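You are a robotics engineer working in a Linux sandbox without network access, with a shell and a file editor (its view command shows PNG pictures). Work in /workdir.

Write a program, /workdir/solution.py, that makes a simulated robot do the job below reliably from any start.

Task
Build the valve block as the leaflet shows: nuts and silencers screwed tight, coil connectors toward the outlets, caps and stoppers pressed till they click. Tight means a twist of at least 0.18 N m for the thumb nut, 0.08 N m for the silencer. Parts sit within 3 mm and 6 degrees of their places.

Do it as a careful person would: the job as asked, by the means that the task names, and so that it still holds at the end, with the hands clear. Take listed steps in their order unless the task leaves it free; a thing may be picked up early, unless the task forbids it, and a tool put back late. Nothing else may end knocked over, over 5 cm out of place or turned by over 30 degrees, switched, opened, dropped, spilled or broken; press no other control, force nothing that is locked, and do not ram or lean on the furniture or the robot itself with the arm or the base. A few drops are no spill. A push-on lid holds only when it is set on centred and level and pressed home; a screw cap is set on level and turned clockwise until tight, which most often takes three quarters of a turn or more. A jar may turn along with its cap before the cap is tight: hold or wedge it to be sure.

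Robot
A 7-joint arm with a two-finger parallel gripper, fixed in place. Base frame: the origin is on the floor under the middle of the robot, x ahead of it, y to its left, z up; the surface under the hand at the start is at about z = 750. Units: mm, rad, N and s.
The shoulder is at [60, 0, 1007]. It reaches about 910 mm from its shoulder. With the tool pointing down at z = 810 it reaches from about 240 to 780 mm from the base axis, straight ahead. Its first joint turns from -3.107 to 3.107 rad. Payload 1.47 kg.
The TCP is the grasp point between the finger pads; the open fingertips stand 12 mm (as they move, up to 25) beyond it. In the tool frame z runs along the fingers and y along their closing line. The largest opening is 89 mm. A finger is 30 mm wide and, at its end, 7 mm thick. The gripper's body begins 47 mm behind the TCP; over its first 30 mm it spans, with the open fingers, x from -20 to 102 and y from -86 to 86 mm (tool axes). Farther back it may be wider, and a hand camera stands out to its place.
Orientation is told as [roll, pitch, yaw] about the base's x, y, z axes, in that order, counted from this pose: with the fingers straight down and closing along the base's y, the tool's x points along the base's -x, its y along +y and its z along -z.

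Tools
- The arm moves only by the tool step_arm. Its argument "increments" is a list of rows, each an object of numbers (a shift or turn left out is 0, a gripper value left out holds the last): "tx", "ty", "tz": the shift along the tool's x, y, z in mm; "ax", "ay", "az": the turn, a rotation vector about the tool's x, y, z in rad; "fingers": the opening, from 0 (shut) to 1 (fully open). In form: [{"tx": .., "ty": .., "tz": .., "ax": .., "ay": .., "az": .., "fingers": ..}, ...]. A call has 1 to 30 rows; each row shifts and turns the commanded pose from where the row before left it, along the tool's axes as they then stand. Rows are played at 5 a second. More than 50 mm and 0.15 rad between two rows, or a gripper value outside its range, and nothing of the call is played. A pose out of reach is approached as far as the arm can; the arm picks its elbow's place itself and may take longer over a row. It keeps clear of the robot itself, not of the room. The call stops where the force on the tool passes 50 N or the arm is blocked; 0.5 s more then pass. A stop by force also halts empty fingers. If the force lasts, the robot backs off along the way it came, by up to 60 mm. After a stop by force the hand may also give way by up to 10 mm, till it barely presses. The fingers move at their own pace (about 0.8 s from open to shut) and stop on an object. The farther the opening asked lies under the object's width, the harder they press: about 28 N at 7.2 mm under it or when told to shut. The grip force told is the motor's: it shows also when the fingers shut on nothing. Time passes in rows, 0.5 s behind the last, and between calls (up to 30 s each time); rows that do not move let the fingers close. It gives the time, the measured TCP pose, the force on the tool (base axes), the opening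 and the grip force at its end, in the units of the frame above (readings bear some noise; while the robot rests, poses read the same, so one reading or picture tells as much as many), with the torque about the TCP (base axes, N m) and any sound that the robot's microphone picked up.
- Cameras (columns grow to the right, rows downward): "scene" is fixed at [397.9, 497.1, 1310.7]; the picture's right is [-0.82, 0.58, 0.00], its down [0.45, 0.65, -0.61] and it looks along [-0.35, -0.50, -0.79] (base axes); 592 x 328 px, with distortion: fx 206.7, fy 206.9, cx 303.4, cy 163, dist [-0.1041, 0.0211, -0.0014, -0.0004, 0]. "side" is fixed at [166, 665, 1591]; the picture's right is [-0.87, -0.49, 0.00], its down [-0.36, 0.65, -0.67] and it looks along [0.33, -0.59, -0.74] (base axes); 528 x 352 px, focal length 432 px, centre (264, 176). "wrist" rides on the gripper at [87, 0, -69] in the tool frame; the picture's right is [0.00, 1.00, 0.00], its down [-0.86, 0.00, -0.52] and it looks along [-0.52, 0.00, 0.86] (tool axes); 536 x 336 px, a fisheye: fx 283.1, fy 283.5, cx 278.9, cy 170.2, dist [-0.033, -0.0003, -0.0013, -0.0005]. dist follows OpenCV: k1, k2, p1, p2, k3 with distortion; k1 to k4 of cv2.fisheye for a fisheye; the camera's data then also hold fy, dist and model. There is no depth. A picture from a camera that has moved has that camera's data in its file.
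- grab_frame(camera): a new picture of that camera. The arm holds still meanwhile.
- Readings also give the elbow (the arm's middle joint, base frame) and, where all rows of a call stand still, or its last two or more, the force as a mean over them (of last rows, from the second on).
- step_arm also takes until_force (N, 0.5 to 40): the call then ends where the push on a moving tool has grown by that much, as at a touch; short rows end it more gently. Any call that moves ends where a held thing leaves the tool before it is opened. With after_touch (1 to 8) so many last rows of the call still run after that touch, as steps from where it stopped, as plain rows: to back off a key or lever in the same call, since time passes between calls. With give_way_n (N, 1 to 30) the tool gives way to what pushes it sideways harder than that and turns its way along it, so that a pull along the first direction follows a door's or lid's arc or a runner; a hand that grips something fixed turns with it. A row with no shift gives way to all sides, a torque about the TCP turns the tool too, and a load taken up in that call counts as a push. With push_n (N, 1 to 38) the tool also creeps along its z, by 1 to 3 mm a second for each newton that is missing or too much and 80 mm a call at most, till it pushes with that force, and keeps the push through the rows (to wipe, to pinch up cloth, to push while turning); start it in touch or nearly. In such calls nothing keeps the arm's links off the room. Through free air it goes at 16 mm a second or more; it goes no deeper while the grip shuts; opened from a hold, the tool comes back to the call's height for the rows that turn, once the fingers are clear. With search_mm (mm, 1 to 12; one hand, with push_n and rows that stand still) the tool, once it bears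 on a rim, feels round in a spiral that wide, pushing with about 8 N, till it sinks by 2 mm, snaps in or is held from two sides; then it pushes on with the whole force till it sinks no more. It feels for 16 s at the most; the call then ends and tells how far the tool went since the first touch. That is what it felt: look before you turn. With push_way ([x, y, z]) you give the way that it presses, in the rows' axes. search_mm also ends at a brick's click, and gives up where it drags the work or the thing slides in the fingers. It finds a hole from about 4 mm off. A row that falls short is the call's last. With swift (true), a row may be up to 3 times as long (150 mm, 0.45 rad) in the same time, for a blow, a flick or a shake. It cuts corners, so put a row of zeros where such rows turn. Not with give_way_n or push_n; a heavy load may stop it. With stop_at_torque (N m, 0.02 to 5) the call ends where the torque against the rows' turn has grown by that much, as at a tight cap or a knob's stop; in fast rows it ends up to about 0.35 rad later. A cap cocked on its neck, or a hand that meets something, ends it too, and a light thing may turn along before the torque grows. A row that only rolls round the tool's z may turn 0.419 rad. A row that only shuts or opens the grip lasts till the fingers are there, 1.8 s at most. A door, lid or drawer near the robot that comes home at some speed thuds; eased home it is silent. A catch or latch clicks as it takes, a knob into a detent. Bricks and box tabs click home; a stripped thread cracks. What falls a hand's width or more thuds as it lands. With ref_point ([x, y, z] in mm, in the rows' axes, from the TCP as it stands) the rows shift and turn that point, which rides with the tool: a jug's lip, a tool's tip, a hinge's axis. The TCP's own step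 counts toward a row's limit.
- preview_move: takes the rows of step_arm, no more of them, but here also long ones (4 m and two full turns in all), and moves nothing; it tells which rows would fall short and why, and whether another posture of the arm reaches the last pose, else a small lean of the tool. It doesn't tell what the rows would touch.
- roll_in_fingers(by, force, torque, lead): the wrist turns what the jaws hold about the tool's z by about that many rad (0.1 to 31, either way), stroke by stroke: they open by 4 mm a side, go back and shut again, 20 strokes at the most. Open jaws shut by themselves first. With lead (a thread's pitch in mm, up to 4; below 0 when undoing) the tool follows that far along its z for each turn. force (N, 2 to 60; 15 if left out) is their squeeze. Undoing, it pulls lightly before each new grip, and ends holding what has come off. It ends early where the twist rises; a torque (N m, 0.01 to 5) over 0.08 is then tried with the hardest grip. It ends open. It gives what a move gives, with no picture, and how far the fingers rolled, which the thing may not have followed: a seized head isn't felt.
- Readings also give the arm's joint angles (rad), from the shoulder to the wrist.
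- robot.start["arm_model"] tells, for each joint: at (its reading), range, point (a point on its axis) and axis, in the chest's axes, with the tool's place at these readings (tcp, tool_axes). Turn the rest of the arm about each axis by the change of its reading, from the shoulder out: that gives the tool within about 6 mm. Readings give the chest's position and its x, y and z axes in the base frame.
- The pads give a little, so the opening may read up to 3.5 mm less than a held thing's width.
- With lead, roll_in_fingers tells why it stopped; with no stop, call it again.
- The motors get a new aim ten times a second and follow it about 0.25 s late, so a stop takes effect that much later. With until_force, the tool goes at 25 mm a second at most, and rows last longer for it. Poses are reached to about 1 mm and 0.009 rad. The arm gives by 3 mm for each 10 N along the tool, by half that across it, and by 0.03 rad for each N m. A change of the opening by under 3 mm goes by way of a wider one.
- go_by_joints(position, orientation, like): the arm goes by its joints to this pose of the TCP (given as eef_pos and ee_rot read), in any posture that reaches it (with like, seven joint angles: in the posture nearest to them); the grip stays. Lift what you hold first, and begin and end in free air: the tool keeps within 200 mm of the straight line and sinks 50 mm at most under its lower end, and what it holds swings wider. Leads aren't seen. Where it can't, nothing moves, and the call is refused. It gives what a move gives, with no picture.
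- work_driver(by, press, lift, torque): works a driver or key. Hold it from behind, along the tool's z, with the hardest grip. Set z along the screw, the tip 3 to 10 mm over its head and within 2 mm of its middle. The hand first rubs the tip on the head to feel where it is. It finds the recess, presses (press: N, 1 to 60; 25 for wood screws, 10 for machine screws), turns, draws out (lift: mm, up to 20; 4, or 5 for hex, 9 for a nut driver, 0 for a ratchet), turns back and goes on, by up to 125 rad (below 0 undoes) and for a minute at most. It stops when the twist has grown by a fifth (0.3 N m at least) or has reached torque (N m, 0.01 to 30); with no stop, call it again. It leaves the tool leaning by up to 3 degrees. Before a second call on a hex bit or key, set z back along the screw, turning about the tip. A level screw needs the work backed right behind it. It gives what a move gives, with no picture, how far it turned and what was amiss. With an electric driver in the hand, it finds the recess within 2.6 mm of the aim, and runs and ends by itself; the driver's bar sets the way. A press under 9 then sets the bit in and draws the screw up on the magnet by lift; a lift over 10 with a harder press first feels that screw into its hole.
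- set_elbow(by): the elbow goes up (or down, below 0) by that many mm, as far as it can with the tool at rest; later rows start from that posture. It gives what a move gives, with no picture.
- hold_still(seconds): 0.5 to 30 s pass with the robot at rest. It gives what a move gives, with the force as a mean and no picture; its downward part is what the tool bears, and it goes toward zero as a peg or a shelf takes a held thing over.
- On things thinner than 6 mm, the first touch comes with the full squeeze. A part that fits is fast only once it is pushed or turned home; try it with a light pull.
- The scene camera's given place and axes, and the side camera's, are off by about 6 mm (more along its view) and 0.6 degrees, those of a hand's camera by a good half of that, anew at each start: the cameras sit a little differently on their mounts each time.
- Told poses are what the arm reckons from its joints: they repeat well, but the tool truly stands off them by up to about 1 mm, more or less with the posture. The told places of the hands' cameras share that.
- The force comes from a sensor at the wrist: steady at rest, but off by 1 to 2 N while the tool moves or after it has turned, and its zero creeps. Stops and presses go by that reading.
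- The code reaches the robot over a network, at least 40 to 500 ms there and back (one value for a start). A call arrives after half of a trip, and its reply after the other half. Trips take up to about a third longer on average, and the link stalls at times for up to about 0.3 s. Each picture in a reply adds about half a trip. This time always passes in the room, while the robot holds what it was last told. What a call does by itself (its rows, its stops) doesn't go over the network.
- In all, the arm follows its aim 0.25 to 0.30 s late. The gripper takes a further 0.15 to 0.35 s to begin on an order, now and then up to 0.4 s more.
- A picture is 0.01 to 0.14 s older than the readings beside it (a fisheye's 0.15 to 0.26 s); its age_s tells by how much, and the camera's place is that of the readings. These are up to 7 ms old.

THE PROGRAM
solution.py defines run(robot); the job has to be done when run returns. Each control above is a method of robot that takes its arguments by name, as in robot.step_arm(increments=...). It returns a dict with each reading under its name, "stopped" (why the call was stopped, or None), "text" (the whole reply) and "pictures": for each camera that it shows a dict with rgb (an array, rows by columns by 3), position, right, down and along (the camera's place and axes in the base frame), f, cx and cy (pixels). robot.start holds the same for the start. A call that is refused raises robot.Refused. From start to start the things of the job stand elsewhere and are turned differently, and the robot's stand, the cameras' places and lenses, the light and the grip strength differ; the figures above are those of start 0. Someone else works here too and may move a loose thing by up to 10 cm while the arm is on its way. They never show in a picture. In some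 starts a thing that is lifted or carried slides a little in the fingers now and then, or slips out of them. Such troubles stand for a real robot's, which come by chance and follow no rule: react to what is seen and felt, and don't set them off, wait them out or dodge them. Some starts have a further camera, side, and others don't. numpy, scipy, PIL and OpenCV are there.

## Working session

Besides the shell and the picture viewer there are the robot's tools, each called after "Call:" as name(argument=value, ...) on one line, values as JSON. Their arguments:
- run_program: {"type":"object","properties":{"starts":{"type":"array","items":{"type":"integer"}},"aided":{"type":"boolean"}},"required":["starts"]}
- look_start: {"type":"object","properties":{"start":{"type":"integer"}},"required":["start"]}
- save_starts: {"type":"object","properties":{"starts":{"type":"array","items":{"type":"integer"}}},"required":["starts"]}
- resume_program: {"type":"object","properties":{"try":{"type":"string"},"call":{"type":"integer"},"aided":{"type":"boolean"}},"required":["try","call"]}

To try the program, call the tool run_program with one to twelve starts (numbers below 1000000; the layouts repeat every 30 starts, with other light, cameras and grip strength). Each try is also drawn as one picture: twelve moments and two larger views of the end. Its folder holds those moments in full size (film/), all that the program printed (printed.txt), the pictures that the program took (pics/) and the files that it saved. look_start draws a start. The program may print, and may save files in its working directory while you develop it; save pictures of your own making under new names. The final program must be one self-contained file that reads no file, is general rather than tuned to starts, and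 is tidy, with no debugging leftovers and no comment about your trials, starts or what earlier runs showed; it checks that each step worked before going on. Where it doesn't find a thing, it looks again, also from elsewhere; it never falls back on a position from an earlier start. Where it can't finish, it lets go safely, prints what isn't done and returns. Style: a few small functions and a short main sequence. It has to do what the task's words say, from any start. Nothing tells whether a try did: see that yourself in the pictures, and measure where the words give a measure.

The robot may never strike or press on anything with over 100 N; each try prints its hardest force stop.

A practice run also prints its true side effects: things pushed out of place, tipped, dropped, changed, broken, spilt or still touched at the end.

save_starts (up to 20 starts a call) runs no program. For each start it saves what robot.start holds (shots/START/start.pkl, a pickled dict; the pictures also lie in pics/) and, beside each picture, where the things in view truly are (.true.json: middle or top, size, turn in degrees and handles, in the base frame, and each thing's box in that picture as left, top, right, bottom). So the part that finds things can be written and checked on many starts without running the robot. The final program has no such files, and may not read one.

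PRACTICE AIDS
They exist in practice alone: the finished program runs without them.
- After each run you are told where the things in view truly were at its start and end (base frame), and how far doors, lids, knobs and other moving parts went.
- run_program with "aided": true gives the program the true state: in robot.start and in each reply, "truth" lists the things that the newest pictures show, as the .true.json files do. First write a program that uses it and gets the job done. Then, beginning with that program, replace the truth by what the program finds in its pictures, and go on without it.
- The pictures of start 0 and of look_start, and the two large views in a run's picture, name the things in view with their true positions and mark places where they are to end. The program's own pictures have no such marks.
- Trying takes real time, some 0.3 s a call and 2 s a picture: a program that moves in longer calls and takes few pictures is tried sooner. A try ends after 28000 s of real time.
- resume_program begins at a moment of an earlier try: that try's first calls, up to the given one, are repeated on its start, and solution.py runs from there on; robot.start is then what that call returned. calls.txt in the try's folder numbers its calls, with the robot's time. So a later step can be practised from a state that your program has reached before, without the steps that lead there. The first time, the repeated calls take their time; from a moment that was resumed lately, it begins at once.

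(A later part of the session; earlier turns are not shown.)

Call:
run_program(starts=[140,151,163,136,165,174,123,224,228,130], aided=true)

```text
start 140: the program ran to its end; ended at 1620 s after 823 calls; force stops 0; side effects: none; picture: runs/037_start140/film.png
truly, at the start (base frame, mm): valve cartridge middle [345.0, 113.0, 784.0], turned 155.0 degrees; solenoid coil middle [721.0, -284.0, 765.0], turned 48.0 degrees; valve cartridge middle [594.0, 420.0, 784.0], turned -78.0 degrees; solenoid coil middle [572.0, -224.0, 767.0], turned 46.0 degrees; valve cartridge middle [727.0, 68.0, 784.0], turned -178.0 degrees; solenoid coil middle [558.0, -501.0, 765.0], turned 119.0 degrees; valve cartridge middle [763.0, 175.0, 760.0], turned 119.0 degrees; solenoid coil middle [543.0, -433.0, 781.0], turned 68.0 degrees; retaining plate middle [651.0, -50.0, 769.0], turned -89.0 degrees; coil cap middle [674.0, -473.0, 760.0], turned 12.0 degrees; coil cap middle [438.0, -40.0, 757.0], turned 136.0 degrees; coil cap middle [428.0, -435.0, 757.0], turned -72.0 degrees; coil cap middle [747.0, -420.0, 757.0], turned -26.0 degrees; thumb nut middle [561.0, 328.0, 782.0], turned -110.0 degrees; silencer middle [427.0, 107.0, 768.0], turned 21.0 degrees; test port stopper middle [679.0, 135.0, 777.0], turned 52.0 degrees
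truly, at the end (base frame, mm): valve cartridge middle [566.0, -77.0, 798.0], turned 125.0 degrees; solenoid coil middle [561.0, -76.0, 807.0], turned -93.0 degrees; solenoid coil middle [560.0, -131.0, 807.0], turned -89.0 degrees; valve cartridge middle [566.0, -131.0, 798.0], turned 108.0 degrees; solenoid coil middle [561.0, 31.0, 807.0], turned -90.0 degrees; valve cartridge middle [566.0, -23.0, 798.0], turned -150.0 degrees; solenoid coil middle [560.0, -23.0, 807.0], turned -89.0 degrees; retaining plate middle [567.0, -50.0, 789.0], turned -90.0 degrees; coil cap middle [567.0, 31.0, 830.0], turned -169.0 degrees; coil cap middle [566.0, -131.0, 830.0], turned 129.0 degrees; coil cap middle [566.0, -77.0, 830.0], turned -37.0 degrees; coil cap middle [566.0, -23.0, 830.0], turned -7.0 degrees; thumb nut middle [566.0, 74.0, 800.0], turned 65.0 degrees; silencer middle [518.0, -158.0, 795.0], turned 119.0 degrees; test port stopper middle [518.0, -77.0, 785.0], turned 37.0 degrees; thumb nut middle [566.0, -174.0, 800.0], turned -67.0 degrees
The valve block is built.

start 151: the program ran to its end; ended at 1637 s after 868 calls; force stops 0; side effects: none; picture: runs/037_start151/film.png
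truly, at the start (base frame, mm): valve cartridge middle [713.0, 239.0, 784.0], turned 47.0 degrees; solenoid coil middle [585.0, -163.0, 778.0], turned -72.0 degrees; valve cartridge middle [551.0, 469.0, 784.0], turned -35.0 degrees; solenoid coil middle [722.0, -283.0, 765.0], turned -44.0 degrees; valve cartridge middle [628.0, 497.0, 784.0], turned -125.0 degrees; solenoid coil middle [489.0, -449.0, 765.0], turned 127.0 degrees; valve cartridge middle [431.0, 230.0, 784.0], turned -131.0 degrees; solenoid coil middle [584.0, -436.0, 765.0], turned -107.0 degrees; retaining plate middle [660.0, 0.0, 769.0], turned -90.0 degrees; coil cap middle [459.0, -281.0, 757.0], turned 59.0 degrees; coil cap middle [550.0, -279.0, 773.0], turned -112.0 degrees; coil cap middle [605.0, -32.0, 757.0], turned -162.0 degrees; coil cap middle [427.0, -207.0, 757.0], turned -80.0 degrees; thumb nut middle [536.0, 312.0, 782.0], turned 7.0 degrees; silencer middle [730.0, 114.0, 768.0], turned -140.0 degrees; test port stopper middle [429.0, 147.0, 767.0], turned 95.0 degrees
truly, at the end (base frame, mm): valve cartridge middle [566.0, -27.0, 798.0], turned 12.0 degrees; solenoid coil middle [561.0, -28.0, 807.0], turned -90.0 degrees; valve cartridge middle [566.0, 81.0, 798.0], turned 14.0 degrees; solenoid coil middle [561.0, 27.0, 807.0], turned -90.0 degrees; valve cartridge middle [567.0, 27.0, 798.0], turned 148.0 degrees; solenoid coil middle [560.0, 81.0, 807.0], turned -90.0 degrees; valve cartridge middle [566.0, -81.0, 798.0], turned 82.0 degrees; solenoid coil middle [560.0, -81.0, 807.0], turned -90.0 degrees; retaining plate middle [566.0, 0.0, 789.0], turned -90.0 degrees; coil cap middle [566.0, 81.0, 830.0], turned 74.0 degrees; coil cap middle [567.0, 27.0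, 830.0], turned -81.0 degrees; coil cap middle [566.0, -81.0, 830.0], turned -169.0 degrees; coil cap middle [566.0, -27.0, 830.0], turned -98.0 degrees; thumb nut middle [566.0, 124.0, 800.0], turned 139.0 degrees; silencer middle [518.0, 108.0, 795.0], turned -61.0 degrees; test port stopper middle [518.0, -27.0, 785.0], turned 51.0 degrees
The valve block is built.

start 163: the program ran to its end; ended at 1839 s after 958 calls; force stops 0; side effects: none; picture: runs/037_start163/film.png
truly, at the start (base frame, mm): valve cartridge middle [700.0, 522.0, 784.0], turned -158.0 degrees; solenoid coil middle [425.0, -36.0, 765.0], turned 133.0 degrees; valve cartridge middle [478.0, 559.0, 784.0], turned -48.0 degrees; solenoid coil middle [750.0, -220.0, 765.0], turned 156.0 degrees; valve cartridge middle [704.0, 178.0, 784.0], turned -96.0 degrees; solenoid coil middle [481.0, -269.0, 765.0], turned 116.0 degrees; valve cartridge middle [831.0, 338.0, 784.0], turned 90.0 degrees; solenoid coil middle [445.0, -163.0, 765.0], turned 69.0 degrees; retaining plate middle [644.0, 77.0, 769.0], turned -89.0 degrees; coil cap middle [740.0, -352.0, 757.0], turned 148.0 degrees; coil cap middle [485.0, 58.0, 757.0], turned -155.0 degrees; coil cap middle [724.0, -122.0, 757.0], turned -119.0 degrees; coil cap middle [581.0, -318.0, 773.0], turned 176.0 degrees; thumb nut middle [525.0, 437.0, 782.0], turned 42.0 degrees; silencer middle [699.0, 462.0, 768.0], turned 58.0 degrees; test port stopper middle [410.0, 297.0, 767.0], turned -50.0 degrees
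truly, at the end (base frame, mm): valve cartridge middle [566.0, 77.0, 798.0], turned -178.0 degrees; solenoid coil middle [560.0, 23.0, 807.0], turned -90.0 degrees; valve cartridge middle [566.0, 131.0, 798.0], turned -168.0 degrees; solenoid coil middle [560.0, 77.0, 807.0], turned -90.0 degrees; valve cartridge middle [566.0, -31.0, 798.0], turned -141.0 degrees; solenoid coil middle [560.0, 131.0, 807.0], turned -90.0 degrees; valve cartridge middle [566.0, 23.0, 798.0], turned 56.0 degrees; solenoid coil middle [560.0, -31.0, 807.0], turned -90.0 degrees; retaining plate middle [566.0, 49.0, 789.0], turned -90.0 degrees; coil cap middle [566.0, 131.0, 830.0], turned 166.0 degrees; coil cap middle [566.0, -31.0, 830.0], turned 141.0 degrees; coil cap middle [566.0, 23.0, 830.0], turned 15.0 degrees; coil cap middle [566.0, 77.0, 830.0], turned -146.0 degrees; thumb nut middle [566.0, 174.0, 800.0], turned -127.0 degrees; silencer middle [518.0, 158.0, 795.0], turned 9.0 degrees; test port stopper middle [518.0, 23.0, 785.0], turned 17.0 degrees
The valve block is built.

start 136: the program ran to its end; ended at 1678 s after 845 calls; force stops 0; side effects: none; picture: runs/037_start136/film.png
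truly, at the start (base frame, mm): valve cartridge middle [719.0, 271.0, 784.0], turned 69.0 degrees; solenoid coil middle [438.0, -191.0, 765.0], turned 6.0 degrees; valve cartridge middle [765.0, 334.0, 784.0], turned 56.0 degrees; solenoid coil middle [535.0, -77.0, 781.0], turned 167.0 degrees; valve cartridge middle [698.0, 529.0, 784.0], turned -84.0 degrees; solenoid coil middle [475.0, -111.0, 781.0], turned 73.0 degrees; valve cartridge middle [366.0, 172.0, 784.0], turned -155.0 degrees; solenoid coil middle [725.0, -139.0, 765.0], turned 130.0 degrees; retaining plate middle [662.0, 130.0, 769.0], turned -91.0 degrees; coil cap middle [609.0, -39.0, 757.0], turned -180.0 degrees; coil cap middle [623.0, -307.0, 760.0], turned -4.0 degrees; coil cap middle [580.0, -336.0, 757.0], turned 0.0 degrees; coil cap middle [484.0, -340.0, 757.0], turned -50.0 degrees; thumb nut middle [517.0, 461.0, 782.0], turned 78.0 degrees; silencer middle [730.0, 450.0, 768.0], turned 169.0 degrees; test port stopper middle [727.0, 131.0, 767.0], turned -125.0 degrees
truly, at the end (base frame, mm): valve cartridge middle [566.0, 73.0, 798.0], turned -29.0 degrees; solenoid coil middle [560.0, 182.0, 807.0], turned -90.0 degrees; valve cartridge middle [566.0, 127.0, 798.0], turned -56.0 degrees; solenoid coil middle [561.0, 19.0, 807.0], turned -90.0 degrees; valve cartridge middle [566.0, 181.0, 798.0], turned -119.0 degrees; solenoid coil middle [560.0, 73.0, 807.0], turned -90.0 degrees; valve cartridge middle [566.0, 19.0, 798.0], turned 71.0 degrees; solenoid coil middle [560.0, 128.0, 807.0], turned -90.0 degrees; retaining plate middle [566.0, 101.0, 789.0], turned -90.0 degrees; coil cap middle [566.0, 19.0, 830.0], turned -149.0 degrees; coil cap middle [566.0, 73.0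, 830.0], turned 49.0 degrees; coil cap middle [566.0, 127.0, 830.0], turned 46.0 degrees; coil cap middle [566.0, 181.0, 830.0], turned 10.0 degrees; thumb nut middle [566.0, 224.0, 800.0], turned -97.0 degrees; silencer middle [518.0, 208.0, 795.0], turned -26.0 degrees; test port stopper middle [518.0, 127.0, 785.0], turned -95.0 degrees
The valve block is built.

start 165: the program ran to its end; ended at 2030 s after 951 calls; force stops 0; side effects: none; picture: runs/037_start165/film.png
truly, at the start (base frame, mm): valve cartridge middle [832.0, 357.0, 784.0], turned -66.0 degrees; solenoid coil middle [702.0, -247.0, 781.0], turned -41.0 degrees; valve cartridge middle [737.0, 346.0, 784.0], turned -73.0 degrees; solenoid coil middle [617.0, -204.0, 781.0], turned 86.0 degrees; valve cartridge middle [393.0, 347.0, 784.0], turned 171.0 degrees; solenoid coil middle [448.0, -185.0, 765.0], turned -70.0 degrees; valve cartridge middle [764.0, 274.0, 784.0], turned 86.0 degrees; solenoid coil middle [516.0, -235.0, 767.0], turned 90.0 degrees; retaining plate middle [674.0, -20.0, 769.0], turned -80.0 degrees; coil cap middle [420.0, 48.0, 757.0], turned 56.0 degrees; coil cap middle [570.0, -464.0, 757.0], turned -158.0 degrees; coil cap middle [619.0, -390.0, 773.0], turned 154.0 degrees; coil cap middle [661.0, -399.0, 773.0], turned -108.0 degrees; thumb nut middle [612.0, 235.0, 782.0], turned 128.0 degrees; silencer middle [709.0, 192.0, 768.0], turned -50.0 degrees; test port stopper middle [468.0, 147.0, 767.0], turned -52.0 degrees
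truly, at the end (base frame, mm): valve cartridge middle [566.0, 81.0, 798.0], turned -108.0 degrees; solenoid coil middle [561.0, 81.0, 807.0], turned -90.0 degrees; valve cartridge middle [566.0, -27.0, 798.0], turned -62.0 degrees; solenoid coil middle [560.0, -81.0, 807.0], turned -90.0 degrees; valve cartridge middle [566.0, 27.0, 798.0], turned 156.0 degrees; solenoid coil middle [560.0, -27.0, 807.0], turned -90.0 degrees; valve cartridge middle [566.0, -81.0, 798.0], turned 114.0 degrees; solenoid coil middle [560.0, 27.0, 807.0], turned -90.0 degrees; retaining plate middle [567.0, 0.0, 789.0], turned -90.0 degrees; coil cap middle [566.0, -81.0, 830.0], turned 71.0 degrees; coil cap middle [566.0, 81.0, 830.0], turned -151.0 degrees; coil cap middle [566.0, -27.0, 830.0], turned -145.0 degrees; coil cap middle [566.0, 27.0, 830.0], turned -57.0 degrees; thumb nut middle [566.0, -124.0, 800.0], turned 172.0 degrees; silencer middle [518.0, 108.0, 795.0], turned 22.0 degrees; test port stopper middle [518.0, -27.0, 785.0], turned -158.0 degrees
The valve block is built.

start 174: the program ran to its end; ended at 1947 s after 969 calls; force stops 0; side effects: none; picture: runs/037_start174/film.png
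truly, at the start (base frame, mm): valve cartridge middle [783.0, 265.0, 784.0], turned -169.0 degrees; solenoid coil middle [634.0, -161.0, 765.0], turned 66.0 degrees; valve cartridge middle [442.0, 162.0, 784.0], turned 141.0 degrees; solenoid coil middle [587.0, -272.0, 781.0], turned -32.0 degrees; valve cartridge middle [427.0, 46.0, 784.0], turned 76.0 degrees; solenoid coil middle [513.0, -228.0, 781.0], turned -170.0 degrees; valve cartridge middle [428.0, 308.0, 784.0], turned -174.0 degrees; solenoid coil middle [645.0, -432.0, 765.0], turned 0.0 degrees; retaining plate middle [667.0, 6.0, 769.0], turned -92.0 degrees; coil cap middle [505.0, -445.0, 757.0], turned 4.0 degrees; coil cap middle [467.0, -340.0, 757.0], turned 132.0 degrees; coil cap middle [443.0, -128.0, 757.0], turned 114.0 degrees; coil cap middle [471.0, -292.0, 757.0], turned -79.0 degrees; thumb nut middle [506.0, 339.0, 782.0], turned 50.0 degrees; silencer middle [436.0, 353.0, 768.0], turned 55.0 degrees; test port stopper middle [721.0, 214.0, 767.0], turned 114.0 degrees
truly, at the end (base frame, mm): valve cartridge middle [566.0, 81.0, 798.0], turned 153.0 degrees; solenoid coil middle [560.0, -27.0, 807.0], turned 90.0 degrees; valve cartridge middle [566.0, -27.0, 798.0], turned 171.0 degrees; solenoid coil middle [560.0, -81.0, 807.0], turned -89.0 degrees; valve cartridge middle [566.0, -81.0, 798.0], turned -52.0 degrees; solenoid coil middle [560.0, 81.0, 807.0], turned -91.0 degrees; valve cartridge middle [566.0, 27.0, 798.0], turned 148.0 degrees; solenoid coil middle [560.0, 27.0, 807.0], turned -90.0 degrees; retaining plate middle [566.0, 0.0, 789.0], turned -90.0 degrees; coil cap middle [566.0, 81.0, 830.0], turned 57.0 degrees; coil cap middle [566.0, 27.0, 830.0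], turned 170.0 degrees; coil cap middle [566.0, -81.0, 830.0], turned 152.0 degrees; coil cap middle [566.0, -27.0, 830.0], turned -48.0 degrees; thumb nut middle [566.0, 124.0, 800.0], turned -28.0 degrees; silencer middle [518.0, -108.0, 795.0], turned 44.0 degrees; test port stopper middle [518.0, 27.0, 785.0], turned 69.0 degrees
The valve block is built.

start 123: the program ran to its end; ended at 1595 s after 854 calls; force stops 0; side effects: none; picture: runs/037_start123/film.png
truly, at the start (base frame, mm): valve cartridge middle [553.0, 163.0, 774.0], turned -174.0 degrees; solenoid coil middle [498.0, -114.0, 765.0], turned 150.0 degrees; valve cartridge middle [483.0, 150.0, 784.0], turned 126.0 degrees; solenoid coil middle [765.0, -101.0, 765.0], turned 162.0 degrees; valve cartridge middle [829.0, 310.0, 784.0], turned 106.0 degrees; solenoid coil middle [624.0, -431.0, 765.0], turned 93.0 degrees; valve cartridge middle [768.0, 381.0, 784.0], turned 133.0 degrees; solenoid coil middle [643.0, -271.0, 781.0], turned 124.0 degrees; retaining plate middle [697.0, 27.0, 769.0], turned -84.0 degrees; coil cap middle [495.0, -266.0, 757.0], turned 54.0 degrees; coil cap middle [516.0, -360.0, 757.0], turned 59.0 degrees; coil cap middle [630.0, -172.0, 760.0], turned 29.0 degrees; coil cap middle [653.0, -349.0, 773.0], turned -169.0 degrees; thumb nut middle [622.0, 333.0, 782.0], turned 144.0 degrees; silencer middle [583.0, 424.0, 768.0], turned 38.0 degrees; test port stopper middle [774.0, 182.0, 767.0], turned 110.0 degrees
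truly, at the end (base frame, mm): valve cartridge middle [616.0, -81.0, 798.0], turned -89.0 degrees; solenoid coil middle [610.0, -27.0, 807.0], turned -90.0 degrees; valve cartridge middle [616.0, -27.0, 798.0], turned 81.0 degrees; solenoid coil middle [610.0, -81.0, 807.0], turned -90.0 degrees; valve cartridge middle [616.0, 27.0, 798.0], turned 87.0 degrees; solenoid coil middle [611.0, 81.0, 807.0], turned -90.0 degrees; valve cartridge middle [616.0, 81.0, 798.0], turned 107.0 degrees; solenoid coil middle [610.0, 27.0, 807.0], turned -90.0 degrees; retaining plate middle [617.0, 0.0, 789.0], turned -90.0 degrees; coil cap middle [616.0, -27.0, 830.0], turned 84.0 degrees; coil cap middle [616.0, 81.0, 830.0], turned 74.0 degrees; coil cap middle [616.0, -81.0, 830.0], turned -110.0 degrees; coil cap middle [616.0, 27.0, 830.0], turned -169.0 degrees; thumb nut middle [616.0, 124.0, 800.0], turned -18.0 degrees; silencer middle [568.0, 108.0, 795.0], turned 136.0 degrees; test port stopper middle [568.0, 27.0, 785.0], turned 31.0 degrees
The valve block is built.

start 224: the program ran to its end; ended at 2028 s after 952 calls; force stops 0; side effects: none; picture: runs/037_start224/film.png
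truly, at the start (base frame, mm): valve cartridge middle [426.0, 168.0, 760.0], turned 45.0 degrees; solenoid coil middle [491.0, -396.0, 781.0], turned -52.0 degrees; valve cartridge middle [724.0, 249.0, 784.0], turned -32.0 degrees; solenoid coil middle [654.0, -348.0, 765.0], turned 46.0 degrees; valve cartridge middle [399.0, 141.0, 784.0], turned 38.0 degrees; solenoid coil middle [724.0, -266.0, 765.0], turned -86.0 degrees; valve cartridge middle [752.0, 481.0, 784.0], turned -28.0 degrees; solenoid coil middle [496.0, -127.0, 771.0], turned 20.0 degrees; retaining plate middle [668.0, 10.0, 769.0], turned -79.0 degrees; coil cap middle [640.0, -80.0, 757.0], turned -36.0 degrees; coil cap middle [454.0, 40.0, 757.0], turned -105.0 degrees; coil cap middle [458.0, -12.0, 757.0], turned -38.0 degrees; coil cap middle [495.0, -335.0, 773.0], turned 70.0 degrees; thumb nut middle [630.0, 413.0, 782.0], turned -138.0 degrees; silencer middle [740.0, 382.0, 768.0], turned 4.0 degrees; test port stopper middle [352.0, 388.0, 767.0], turned -177.0 degrees
truly, at the end (base frame, mm): valve cartridge middle [566.0, 23.0, 798.0], turned 128.0 degrees; solenoid coil middle [560.0, 131.0, 807.0], turned -90.0 degrees; valve cartridge middle [566.0, 77.0, 798.0], turned -129.0 degrees; solenoid coil middle [560.0, 77.0, 807.0], turned -90.0 degrees; valve cartridge middle [566.0, -31.0, 798.0], turned -97.0 degrees; solenoid coil middle [560.0, 22.0, 807.0], turned -89.0 degrees; valve cartridge middle [566.0, 131.0, 798.0], turned -39.0 degrees; solenoid coil middle [560.0, -31.0, 807.0], turned -90.0 degrees; retaining plate middle [567.0, 50.0, 789.0], turned -90.0 degrees; coil cap middle [566.0, -31.0, 830.0], turned -51.0 degrees; coil cap middle [566.0, 23.0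, 830.0], turned -59.0 degrees; coil cap middle [566.0, 77.0, 830.0], turned -120.0 degrees; coil cap middle [566.0, 131.0, 830.0], turned 122.0 degrees; thumb nut middle [566.0, 174.0, 800.0], turned 82.0 degrees; silencer middle [518.0, 158.0, 795.0], turned 8.0 degrees; test port stopper middle [518.0, 77.0, 785.0], turned 138.0 degrees
The valve block is built.

start 228: the program ran to its end; ended at 1962 s after 1074 calls; force stops 0; side effects: none; picture: runs/037_start228/film.png
truly, at the start (base frame, mm): valve cartridge middle [360.0, 374.0, 784.0], turned -171.0 degrees; solenoid coil middle [605.0, -445.0, 765.0], turned 153.0 degrees; valve cartridge middle [703.0, 224.0, 784.0], turned 133.0 degrees; solenoid coil middle [607.0, -235.0, 781.0], turned 156.0 degrees; valve cartridge middle [455.0, 154.0, 760.0], turned -81.0 degrees; solenoid coil middle [606.0, -153.0, 765.0], turned -132.0 degrees; valve cartridge middle [627.0, 159.0, 760.0], turned -82.0 degrees; solenoid coil middle [447.0, -200.0, 765.0], turned -170.0 degrees; retaining plate middle [660.0, -4.0, 769.0], turned -89.0 degrees; coil cap middle [422.0, -106.0, 757.0], turned -38.0 degrees; coil cap middle [433.0, -312.0, 757.0], turned -38.0 degrees; coil cap middle [666.0, -193.0, 773.0], turned 106.0 degrees; coil cap middle [639.0, -334.0, 773.0], turned -114.0 degrees; thumb nut middle [522.0, 246.0, 782.0], turned -76.0 degrees; silencer middle [698.0, 373.0, 768.0], turned -130.0 degrees; test port stopper middle [682.0, 176.0, 758.0], turned 64.0 degrees
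truly, at the end (base frame, mm): valve cartridge middle [566.0, 81.0, 798.0], turned -179.0 degrees; solenoid coil middle [560.0, 81.0, 807.0], turned -90.0 degrees; valve cartridge middle [566.0, 27.0, 798.0], turned 88.0 degrees; solenoid coil middle [560.0, -81.0, 807.0], turned -90.0 degrees; valve cartridge middle [566.0, -27.0, 798.0], turned -107.0 degrees; solenoid coil middle [561.0, -27.0, 807.0], turned -90.0 degrees; valve cartridge middle [566.0, -81.0, 798.0], turned 5.0 degrees; solenoid coil middle [560.0, 27.0, 807.0], turned -90.0 degrees; retaining plate middle [566.0, -1.0, 789.0], turned -90.0 degrees; coil cap middle [566.0, -27.0, 830.0], turned -46.0 degrees; coil cap middle [566.0, 27.0, 830.0], turned 0.0 degrees; coil cap middle [566.0, -81.0, 830.0], turned 120.0 degrees; coil cap middle [566.0, 81.0, 830.0], turned -53.0 degrees; thumb nut middle [566.0, -124.0, 800.0], turned 114.0 degrees; silencer middle [518.0, 108.0, 795.0], turned -73.0 degrees; test port stopper middle [518.0, -27.0, 785.0], turned 137.0 degrees
The valve block is built.

start 130: the program ran to its end; ended at 2039 s after 927 calls; force stops 0; side effects: none; picture: runs/037_start130/film.png
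truly, at the start (base frame, mm): valve cartridge middle [754.0, 367.0, 784.0], turned 0.0 degrees; solenoid coil middle [438.0, -90.0, 765.0], turned 131.0 degrees; valve cartridge middle [721.0, 428.0, 784.0], turned -107.0 degrees; solenoid coil middle [522.0, -450.0, 765.0], turned 7.0 degrees; valve cartridge middle [393.0, 236.0, 784.0], turned 14.0 degrees; solenoid coil middle [668.0, -282.0, 781.0], turned 101.0 degrees; valve cartridge middle [710.0, 175.0, 784.0], turned 124.0 degrees; solenoid coil middle [509.0, -256.0, 781.0], turned -28.0 degrees; retaining plate middle [660.0, 0.0, 769.0], turned -90.0 degrees; coil cap middle [705.0, -40.0, 757.0], turned 177.0 degrees; coil cap middle [565.0, -394.0, 773.0], turned -179.0 degrees; coil cap middle [663.0, -430.0, 757.0], turned -78.0 degrees; coil cap middle [618.0, -392.0, 773.0], turned 39.0 degrees; thumb nut middle [521.0, 211.0, 782.0], turned -37.0 degrees; silencer middle [613.0, 96.0, 768.0], turned -179.0 degrees; test port stopper middle [598.0, -63.0, 767.0], turned 151.0 degrees
truly, at the end (base frame, mm): valve cartridge middle [566.0, 27.0, 798.0], turned -78.0 degrees; solenoid coil middle [560.0, -27.0, 807.0], turned -91.0 degrees; valve cartridge middle [566.0, 81.0, 798.0], turned 167.0 degrees; solenoid coil middle [560.0, 27.0, 807.0], turned -89.0 degrees; valve cartridge middle [566.0, -27.0, 798.0], turned 58.0 degrees; solenoid coil middle [560.0, 81.0, 807.0], turned -90.0 degrees; valve cartridge middle [566.0, -81.0, 798.0], turned 49.0 degrees; solenoid coil middle [560.0, -81.0, 807.0], turned -90.0 degrees; retaining plate middle [566.0, 1.0, 789.0], turned -90.0 degrees; coil cap middle [566.0, -81.0, 830.0], turned 170.0 degrees; coil cap middle [566.0, -27.0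, 830.0], turned -141.0 degrees; coil cap middle [566.0, 81.0, 830.0], turned -39.0 degrees; coil cap middle [566.0, 27.0, 830.0], turned 99.0 degrees; thumb nut middle [566.0, -124.0, 800.0], turned 149.0 degrees; silencer middle [518.0, -108.0, 795.0], turned 177.0 degrees; test port stopper middle [518.0, -27.0, 785.0], turned 149.0 degrees
The valve block is built.
```

```bash
cd /workdir; for d in runs/037*; do echo "== $d $(cat $d/printed.txt | head -2)"; grep -h "TROUBLE" $d/log.txt | cut -c1-90 | tr '\n' ';'; echo; done; python3 tmp/slips.py 'runs/037*/log.txt' | cut -c1-200
```

```text
== runs/037_start123 The valve block is built.
[704] TROUBLE the fingers do not hold the silencer;[716] TROUBLE redo False False;[1209] TROUBLE a blue coil was moved;
== runs/037_start130 The valve block is built.
[1168] TROUBLE the fingers do not hold the stopper;[1187] TROUBLE redo False False;[1527] TROUBLE the fingers met something on their way to a black coil;[1640] TROUBLE review;[1660] TROUBLE redo True True;
== runs/037_start136 The valve block is built.
[164] TROUBLE the fingers do not hold the cartridge;[252] TROUBLE the fingers do not hold the cartridge;
== runs/037_start140 The valve block is built.
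[1255] TROUBLE the fingers do not hold the black coil;
== runs/037_start151 The valve block is built.
[186] TROUBLE the fingers do not hold the cartridge;[198] TROUBLE redo False False;[1134] TROUBLE the fingers do not hold the blue coil;[1161] TROUBLE a blue coil was moved;[1272] TROUBLE the fingers do not hold the black coil;[1284] TROUBLE redo False False;
== runs/037_start163 The valve block is built.
[1298] TROUBLE a black coil was moved;[1720] TROUBLE the fingers do not hold the cap;
== runs/037_start165 The valve block is built.
[136] TROUBLE the fingers do not hold the cartridge;[154] TROUBLE redo False False;[1036] TROUBLE redo False True;[1334] TROUBLE the fingers do not hold the stopper;[1352] TROUBLE redo False False;[1814] TROUBLE the fingers do not hold the cap;[1836] TROUBLE redo False False;
== runs/037_start174 The valve block is built.
[593] TROUBLE the fingers do not hold the thumb nut;[608] TROUBLE redo False False;[1402] TROUBLE the fingers do not hold the black coil;
== runs/037_start224 The valve block is built.
[870] TROUBLE the fingers do not hold the silencer;[1669] TROUBLE redo True True;
== runs/037_start228 The valve block is built.
[396] TROUBLE a plate was moved;[419] TROUBLE the hand cannot get to a plate;[461] TROUBLE the fingers do not hold the plate;[1251] TROUBLE the fingers do not hold the stopper;[1263] TROUBLE redo False False;[1338] TROUBLE the fingers do not hold the stopper;[1353] TROUBLE redo False False;
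037_start123 silencer   w 18.0 lean 0.0 dt 6 row 10 from [520. 262. 793.] at [548.  45. 845.] len 219 -> [450. 186. 759.] st 1 along -152 side  -79
037_start130 stopper    w 16.0 lean -0. dt 9 row 20 from [410. 326. 792.] at [516.  28. 854.] len 316 -> [449.   9. 758.] st 1 along   -5 side  -70
037_start136 cartridge  w 12.0 lean 20. dt 8 row 10 from [761. 331. 803.] at [520. 342. 878.] len 241 -> [766. 331. 760.] st 1 along -246 side   -1
037_start136 cartridge  w 12.0 lean 47. dt 4 row  - from [400. 333. 779.] at [401. 332. 816.] len   1 -> [391. 349. 760.] st 1 along  -18 side   -6
037_start140 black coil w 30.0 lean 0.0 dt 4 row  - from [ 553. -504.  790.] at [ 554. -504.  819.] len   0 -> [ 543. -517.  765.] st 0 along  -15 side   -8
037_start151 cartridge  w 12.0 lean -0. dt 7 row  8 from [549. 470. 818.] at [552. 333. 890.] len 137 -> [629. 499. 784.] st 0 along -164 side   81
037_start151 blue coil  w 30.0 lean -20 dt 5 row  4 from [ 721. -282.  782.] at [ 722. -282.  821.] len   1 -> [ 726. -277.  765.] st 0 along    6 side    3
037_start151 black coil w 30.0 lean -0. dt 6 row  7 from [ 409. -346.  790.] at [ 462. -240.  831.] len 119 -> [ 410. -346.  765.] st 0 along -118 side   -1
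037_start163 cap        w 21.0 lean 57. dt 9 row  - from [ 426. -318.  779.] at [418. 315. 815.] len 633 -> [448. 302. 760.] st 1 along  -14 side  -30
037_start165 cartridge  w 12.0 lean -0. dt 8 row 10 from [ 431. -302.  818.] at [557. -94. 892.] len 243 -> [ 399. -230.  760.] st 1 along -198 side   65
037_start165 stopper    w 16.0 lean 0.0 dt 8 row 10 from [402. 285. 792.] at [498.  69. 853.] len 236 -> [434. 214. 767.] st 0 along -159 side    1
037_start165 cap        w 21.0 lean -0. dt 7 row  9 from [ 657. -395.  793.] at [ 604. -150.  865.] len 251 -> [ 632. -333.  776.] st 1 along -185 side   11
037_start174 thumb nut  w 27.4 lean 0.0 dt 7 row 10 from [506. 338. 803.] at [565. 126. 869.] len 220 -> [518. 214. 788.] st 1 along  -98 side  -21
037_start174 black coil w 30.0 lean 50. dt 4 row  - from [ 393. -334.  782.] at [ 393. -333.  833.] len   1 -> [ 436. -360.  765.] st 2 along  -32 side  -38
037_start224 silencer   w 18.0 lean -0. dt 4 row  - from [431. 302. 793.] at [430. 302. 825.] len   0 -> [401. 286. 759.] st 1 along   27 side  -19
037_start228 plate      w 34.0 lean 0.0 dt 3 row  - from [325. 288. 776.] at [326. 288. 794.] len   1 -> [324. 289. 756.] st 0 along   -1 side    1
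037_start228 stopper    w 16.0 lean 0.0 dt 6 row 10 from [409. 333. 792.] at [477. 108. 851.] len 235 -> [419. 300. 758.] st 1 along -201 side   -0
037_start228 stopper    w 16.0 lean -0. dt 6 row  9 from [409. 334. 792.] at [466. 144. 849.] len 198 -> [451. 245. 758.] st 1 along -101 side   14
```

```bash
cd /workdir; s(){ awk -v a=$2 -v b=$3 '/^\[[0-9]+\]/{t=substr($1,2)+0; if(t>=a&&t<=b) print}' runs/037_start$1/log.txt | grep -v "seed\|preview" | cut -c1-200; }; echo 174; s 174 1330 1520; echo 130; s 130 1490 1700; echo 224; s 224 1600 1720; echo 165; s 165 960 1080
```

```text
174
[1330] set down [ 0.36 -0.86  0.2 ]
[1348] refit black coil [ 390.04 -348.12  765.  ] moved [ 0.04 -1.36  0.  ] st 2 q 0.454 TRUE noid coil [391.0, -354.0, 765.0] y101.0 t90
[1348] grasp black coil cost 163.598 w 30.0 42.0 direct False lean -40.0 stretch 570.811 wind 0.42
[1352] stayed 713.915 2110.944 TRUE noid coil [391.0, -354.0, 765.0] y101.0 t90
[1358] gripped 30.0 off [ 0.22  0.33 -0.92]
[1360] rest [ 390.   -346.76  765.  ] lean 50.0 drop 0.0 stretch 279.851 wind -0.976
[1365] hold black coil true off [ 0.97 -1.49  6.37] tilt 90
[1370] set down [ 0.6  -0.48 -0.08]
[1387] refit black coil [ 390.55 -347.47  765.  ] moved [ 0.55 -0.71  0.  ] st 1 q 0.429 TRUE noid coil [391.0, -348.0, 771.0] y-12.0 t90
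[1387] grasp black coil cost 74.311 w 30.0 42.0 direct False lean 50.0 stretch 334.073 wind 1.406
[1392] stayed 999.931 1888.517 TRUE noid coil [391.0, -348.0, 771.0] y-12.0 t90
[1398] gripped 30.0 off [-0.44 -0.89  0.44]
[1402] TROUBLE the fingers do not hold the black coil
[1433] refit black coil [ 435.79 -360.06  765.  ] moved [0.46 0.   0.  ] st 2 q 0.405 TRUE noid coil [441.0, -364.0, 765.0] y148.0 t90
[1433] grasp black coil cost 198.214 w 30.0 42.0 direct False lean -30.0 stretch 591.133 wind -0.161
[1440] stayed 606.173 2185.801 TRUE noid coil [441.0, -364.0, 765.0] y148.0 t90
[1444] gripped 30.0 off [ 0.2   0.2  -0.57]
[1447] rest [ 390.   -366.76  765.  ] lean 60.0 drop 0.0 stretch 286.03 wind -1.097
[1451] hold black coil true off [ 0.73 -1.35  7.1 ] tilt 90
[1456] set down [ 0.62 -0.99 -0.45]
[1473] refit black coil [ 390.81 -367.97  765.  ] moved [ 0.81 -1.21  0.  ] st 1 q 0.424 TRUE noid coil [391.0, -368.0, 771.0] y-11.0 t90
[1473] grasp black coil cost 72.998 w 30.0 42.0 direct False lean -40.0 stretch 547.109 wind 0.707
[1477] stayed 684.512 2099.493 TRUE noid coil [391.0, -368.0, 771.0] y-11.0 t90
[1483] gripped 30.0 off [-0.31 -0.15 -0.52]
[1486] rest [ 390.   -346.76  765.  ] lean 50.0 drop 0.0 stretch 330.397 wind 1.393
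[1491] hold black coil true off [ 0.9   4.09 -0.5 ] tilt 180
[1496] set down [-0.42 -1.13  0.53]
[1505] refit black coil [ 388.84 -348.82  765.  ] moved [-1.16 -2.06  0.  ] st 0 q 0.416 TRUE noid coil [391.0, -344.0, 765.0] y-11.0 t180
[1505] grasp black coil cost 8.41 w 30.0 42.0 direct True lean 0.0 stretch 404.466 wind 0.955
[1508] stayed 826.474 1871.962 TRUE noid coil [391.0, -344.0, 765.0] y-11.0 t180
[1513] gripped 30.0 off [-0.04  0.22  0.23]
[1520] hold black coil true off [-6.16 -1.    0.  ] tilt 180
130
[1490] hold blue coil true off [-5.13  0.2   0.3 ] tilt 1
[1499] first touch [-0.05  0.16 -0.  ]
[1510] SITS? blue coil [ 0.37 -0.01 -1.06] turn 0.178 q 0.54 TRUE noid coil [561.0, 27.0, 807.0] y-90.0 t0
[1517] refit black coil [ 661.67 -283.07  781.  ] moved [-0.29 -0.6   0.  ] st 0 q 0.571 TRUE noid coil [668.0, -282.0, 781.0] y101.0 t0
[1517] grasp black coil cost 8.406 w 30.0 42.0 direct True lean -0.0 stretch 590.697 wind 0.954
[1521] stayed 1221.026 1901.546 TRUE noid coil [668.0, -282.0, 781.0] y101.0 t0
[1526] met at [ 0.43 -0.73  7.73]
[1527] TROUBLE the fingers met something on their way to a black coil
[1552] refit black coil [ 662.79 -282.28  781.  ] moved [1.08 0.11 0.  ] st 0 q 0.54 TRUE noid coil [668.0, -282.0, 781.0] y101.0 t0
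[1552] grasp black coil cost 14.289 w 30.0 42.0 direct True lean 0.0 stretch 591.366 wind 2.495
[1562] stayed 1027.49 1895.797 TRUE noid coil [668.0, -282.0, 781.0] y101.0 t0
[1567] gripped 30.1 off [ 0.31 -0.12 -0.17]
[1576] hold black coil true off [-5.63 -0.4   0.4 ] tilt 0
[1582] first touch [ 0.66  0.26 37.3 ]
[1602] searched [-0.27 -0.7   2.41] 
[1613] SITS? black coil [ 0.24 -0.32 -1.09] turn 3.461 q 0.395 TRUE noid coil [561.0, 81.0, 807.0] y-94.0 t0
[1640] SITS? thumb nut [-0.36 -0.05 -1.12] turn 0 q 0.493 TRUE thumb nut [566.0, -124.0, 800.0] y149.0 t0
[1640] SITS? thumb nut [-0.38 -0.28 -0.88] turn 0 q 0.455 TRUE none
[1640] SITS? silencer [-0.04 -0.56 -0.99] turn 0 q 0.521 TRUE silencer [518.0, -108.0, 795.0] y177.0 t0
[1640] SITS? silencer [-0.28  0.17 -1.18] turn 0 q 0.523 TRUE none
[1640] SITS? stopper [-0.19 -0.4   0.51] turn 0 q 0.535 TRUE t stopper [518.0, -27.0, 785.0] y149.0 t0
[1640] SITS? stopper [-0.33 -0.41  0.4 ] turn 0 q 0.524 TRUE none
[1640] SITS? blue coil [-0.47 -0.21 -0.68] turn 0.63 q 0.51 TRUE noid coil [560.0, -81.0, 807.0] y-90.0 t0
[1640] SITS? black coil [-0.33  0.18 -0.87] turn 1.193 q 0.281 TRUE noid coil [560.0, -27.0, 807.0] y-91.0 t0
[1640] SITS? blue coil [-0.07 -0.47 -0.6 ] turn 0.6 q 0.532 TRUE noid coil [560.0, 27.0, 807.0] y-89.0 t0
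[1640] SITS? black coil [ 0.24 -0.1  -0.49] turn 3.829 q 0.263 TRUE noid coil [561.0, 81.0, 807.0] y-94.0 t0
[1640] TROUBLE review
[1651] SITS? black coil [ 0.46 -0.37 -1.  ] turn 4.663 q 0.359 TRUE noid coil [561.0, 81.0, 807.0] y-94.0 t0
[1660] SITS? black coil [ 0.44 -0.25 -0.76] turn 4.711 q 0.317 TRUE noid coil [561.0, 81.0, 807.0] y-94.0 t0
[1660] TROUBLE redo True True
[1660] grasp black coil cost 18.005 w 30.0 39.0 direct True lean 0.0 stretch 442.228 wind 0.242
[1668] stayed 639.401 1648.879 TRUE noid coil [561.0, 81.0, 807.0] y-94.0 t0
[1672] gripped 30.1 off [-0.41 -0.09 -0.81]
[1677] pulled False [ 0.19  0.01 39.79]
[1680] rest [410.   341.04 765.  ] lean 0.0 drop 0.0 stretch 413.285 wind 0.184
[1684] hold black coil true off [-4.94 -2.82  0.66] tilt 0
[1689] set down [-0.26 -0.42 -0.66]
[1699] refit black coil [410.15 340.6  765.  ] moved [ 0.15 -0.44  0.  ] st 0 q 0.44 TRUE noid coil [405.0, 337.0, 765.0] y-56.0 t0
[1699] grasp black coil cost 9.175 w 30.0 42.0 direct True lean -0.0 stretch 413.535 wind 0.186
224
[1603] refit blue coil [430.8 298.1 765. ] moved [0.8  0.51 0.  ] st 0 q 0.621 TRUE noid coil [429.0, 292.0, 765.0] y-11.0 t0
[1603] grasp blue coil cost 8.419 w 30.0 42.0 direct True lean -0.0 stretch 400.861 wind -0.694
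[1607] stayed 1292.024 1899.646 TRUE noid coil [429.0, 292.0, 765.0] y-11.0 t0
[1612] gripped 30.1 off [-0.3   0.2   0.33]
[1619] hold blue coil true off [-6.46 -0.35 -0.2 ] tilt 0
[1625] first touch [ 0.22 -0.04 36.5 ]
[1645] searched [-0.13 -0.69 -0.  ] 
[1657] SITS? blue coil [0.2  0.23 0.95] turn 10.168 q 0.378 TRUE noid coil [561.0, 78.0, 807.0] y-100.0 t0
[1669] SITS? blue coil [0.25 0.01 0.24] turn 10.106 q 0.411 TRUE noid coil [561.0, 78.0, 807.0] y-100.0 t0
[1669] TROUBLE redo True True
[1669] grasp blue coil cost 12.757 w 30.0 42.0 direct True lean 0.0 stretch 437.446 wind 0.331
[1674] stayed 739.944 1722.346 TRUE noid coil [561.0, 78.0, 807.0] y-100.0 t0
[1678] gripped 30.1 off [-0.68 -0.14 -0.51]
[1683] pulled False [-0.68 -0.14 39.29]
[1686] rest [430.   297.59 765.  ] lean 0.0 drop 0.0 stretch 393.278 wind 0.09
[1690] hold blue coil true off [-5.43 -4.49 -0.14] tilt 0
[1695] set down [1.03 0.51 0.24]
[1705] refit blue coil [431.37 297.89 765.  ] moved [1.37 0.3  0.  ] st 0 q 0.633 TRUE noid coil [426.0, 294.0, 765.0] y-56.0 t0
[1705] grasp blue coil cost 9.038 w 30.0 42.0 direct True lean 0.0 stretch 401.173 wind 0.086
[1709] stayed 1319.485 1893.375 TRUE noid coil [426.0, 294.0, 765.0] y-56.0 t0
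[1714] gripped 30.1 off [ 0.53 -0.49  0.33]
[1720] hold blue coil true off [-6.56 -1.1  -0.4 ] tilt 0
165
[962] refit silencer [575.06 178.27 768.5 ] moved [-0.44  1.03  0.  ] st 0 q 0.671 TRUE none
[962] grasp silencer cost 19.421 w 18.0 30.0 direct True lean 0.0 stretch 470.95 wind 2.297
[966] stayed 430.839 840.733 TRUE none
[970] gripped 17.6 off [-0.46  0.03  0.77]
[978] hold silencer true off [ 48.34 -15.84 -31.  ] tilt 0
[984] first touch [-0.63  0.04  3.1 ]
[1026] rolled 9.599 the grip shut on nothing None 10.101
[1036] SITS? silencer [-0.54 -0.44 -1.32] turn 0 q 0.516 TRUE none
[1036] TROUBLE redo False True
[1036] grasp silencer cost 8.304 w 18.0 30.0 direct True lean 0.0 stretch 398.506 wind -0.234
[1040] stayed 457.836 840.783 TRUE none
[1044] gripped 18.0 off [-0.51  0.01 -0.61]
[1046] pulled True [-0.51  0.01 -0.61]
```

```bash
cd /workdir; s(){ awk -v a=$2 -v b=$3 '/^\[[0-9]+\]/{t=substr($1,2)+0; if(t>=a&&t<=b) print}' runs/037_start$1/log.txt | grep -v "seed\|preview" | cut -c1-200; }; s 228 370 560; grep -n "met at" -B4 -A2 runs/037_start130/log.txt | cut -c1-220; grep -h "met at" runs/03[27]*/log.txt; for d in runs/037* runs/032*; do grep -h "first touch" $d/log.txt | tr -d '[]' | awk '{if($NF>30)a++; n++} END{printf "%d/%d ", a, n}'; done; echo; grep -h "hold .* true off" runs/037*/log.txt | grep -v "tilt 0$" | grep -v "tilt 90\|tilt 180" | awk '{print $NF}' | sort -n | uniq -c | tr '\n' ';'
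```

```text
[372] gripped 34.0 off [-0.68 -0.51 -0.49]
[373] rest [410.   340.22 756.  ] lean 0.0 drop 2.564 stretch 412.115 wind 2.145
[377] hold plate true off [ 0.52 -0.2  -2.36] tilt 3
[382] set down [-0.5  -0.12 -0.5 ]
[391] plate [410.46 340.18 756.  ] [0.  0.  0.2] 0.93
[391] refit plate [410.46 340.18 756.  ] moved [ 0.46 -0.04 -0.  ] st 0 q 0.933 TRUE ing plate [410.0, 340.0, 753.0] y-79.0 t0
[391] grasp plate cost 38.44 w 34.0 46.0 direct True lean 0.0 stretch 412.729 wind 2.142
[396] stayed 0.0 [0. 0. 0.] 0.0
[396] TROUBLE a plate was moved
[411] plate [325.64 288.66 756.05] [0.   0.   0.21] 0.92
[419] plate [324.76 288.21 754.28] [-0.   -0.16  0.21] 0.74
[419] refit plate [324.76 288.21 754.28] moved [-0.89 -0.45 -1.77] st None q 0.743 TRUE ing plate [326.0, 288.0, 753.0] y-78.0 t0
[419] TROUBLE the hand cannot get to a plate
[448] plate [325.35 288.33 755.93] [0.   0.   0.21] 0.88
[448] refit plate [325.35 288.33 755.93] moved [0.6  0.12 1.65] st 0 q 0.878 TRUE ing plate [326.0, 288.0, 753.0] y-78.0 t0
[448] grasp plate cost 38.326 w 34.0 46.0 direct True lean 0.0 stretch 316.26 wind -0.954
[454] stayed 0.881 [0.5  0.85 0.94] 0.0
[458] gripped 34.0 off [-0.45 -0.33  0.01]
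[461] TROUBLE the fingers do not hold the plate
[475] plate [324.76 288.2  755.97] [0.   0.   0.21] 0.92
[483] plate [324.5  288.61 755.61] [0.   0.   0.21] 0.93
[483] refit plate [324.5  288.61 755.61] moved [-0.26  0.41 -0.36] st 0 q 0.934 TRUE ing plate [325.0, 288.0, 753.0] y-78.0 t0
[483] grasp plate cost 40.731 w 34.0 46.0 direct True lean 0.0 stretch 315.88 wind 2.186
[483] straighten [ 0.1  0.3  1.   2.  -0.7  1.3  2.3]
[493] stayed 0.898 [ 0.35 -0.84  1.26] -0.003
[497] gripped 34.0 off [ 0.2  -1.01  0.13]
[502] hold plate true off [-0.14 -0.79 -2.31] tilt 0
[510] first touch [ 0.4  -0.43 -0.29]
[518] SITS? plate [-0.22  0.84 -0.71] turn 0.459 q 0.799 TRUE ing plate [566.0, -1.0, 789.0] y-90.0 t0
[524] refit thumb nut [521.63 246.22 782.  ] moved [-0.59  0.53  0.  ] st 0 q 0.651 TRUE thumb nut [522.0, 246.0, 782.0] y-76.0 t0
[524] grasp thumb nut cost 14.642 w 27.4 39.4 direct True lean 0.0 stretch 449.276 wind 1.275
[527] stayed 710.995 989.549 TRUE thumb nut [522.0, 246.0, 782.0] y-76.0 t0
[530] gripped 27.3 off [0.57 0.08 0.23]
[537] hold thumb nut true off [0.62 0.39 0.8 ] tilt 2
[542] first touch [-0.12 -0.02  6.7 ]
686-   . picture 152
687-[1521] stayed 1221.026 1901.546 TRUE noid coil [668.0, -282.0, 781.0] y101.0 t0
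688-   . [662.0, -283.9, 813.4] [-0.005, 0.003, 1.749] F [0.0, -0.6, 0.9] Tz -0.01 w 42.2 0.2 J [-0.3  0.8 -0.2  1.3  0.2  1.1  0.9] stopped in row 8: the force on the tool changed by 
689-   . [662.1, -283.8, 813.3] [-0.005, 0.002, 1.749] F [-0.1, -0.4, 1.2] Tz -0.01 w 42.2 0.1 J [-0.3  0.8 -0.2  1.3  0.2  1.1  0.9] stopped in row 2: the force on the tool changed by 
690:[1526] met at [ 0.43 -0.73  7.73]
691-   . [661.3, -283.4, 841.3] [-0.003, 0.003, 1.749] F [0.2, 0.3, 0.6] Tz 0.0 w 42.2 0.0 J [-0.3  0.8 -0.2  1.2  0.2  1.1  0.9]  
692-[1527] TROUBLE the fingers met something on their way to a black coil
[1526] met at [ 0.43 -0.73  7.73]
1/21 2/24 2/26 3/22 0/22 0/19 0/21 1/23 1/23 1/24 1/20 0/10 1/26 1/22 0/20 1/23 0/22 2/22 1/22 2/20 2/25 1/22 
     47 1;     11 2;      3 3;      1 4;      1 5;      1 69;      1 91;      3 97;      2 98;      1 102;      1 103;      1 105;
```

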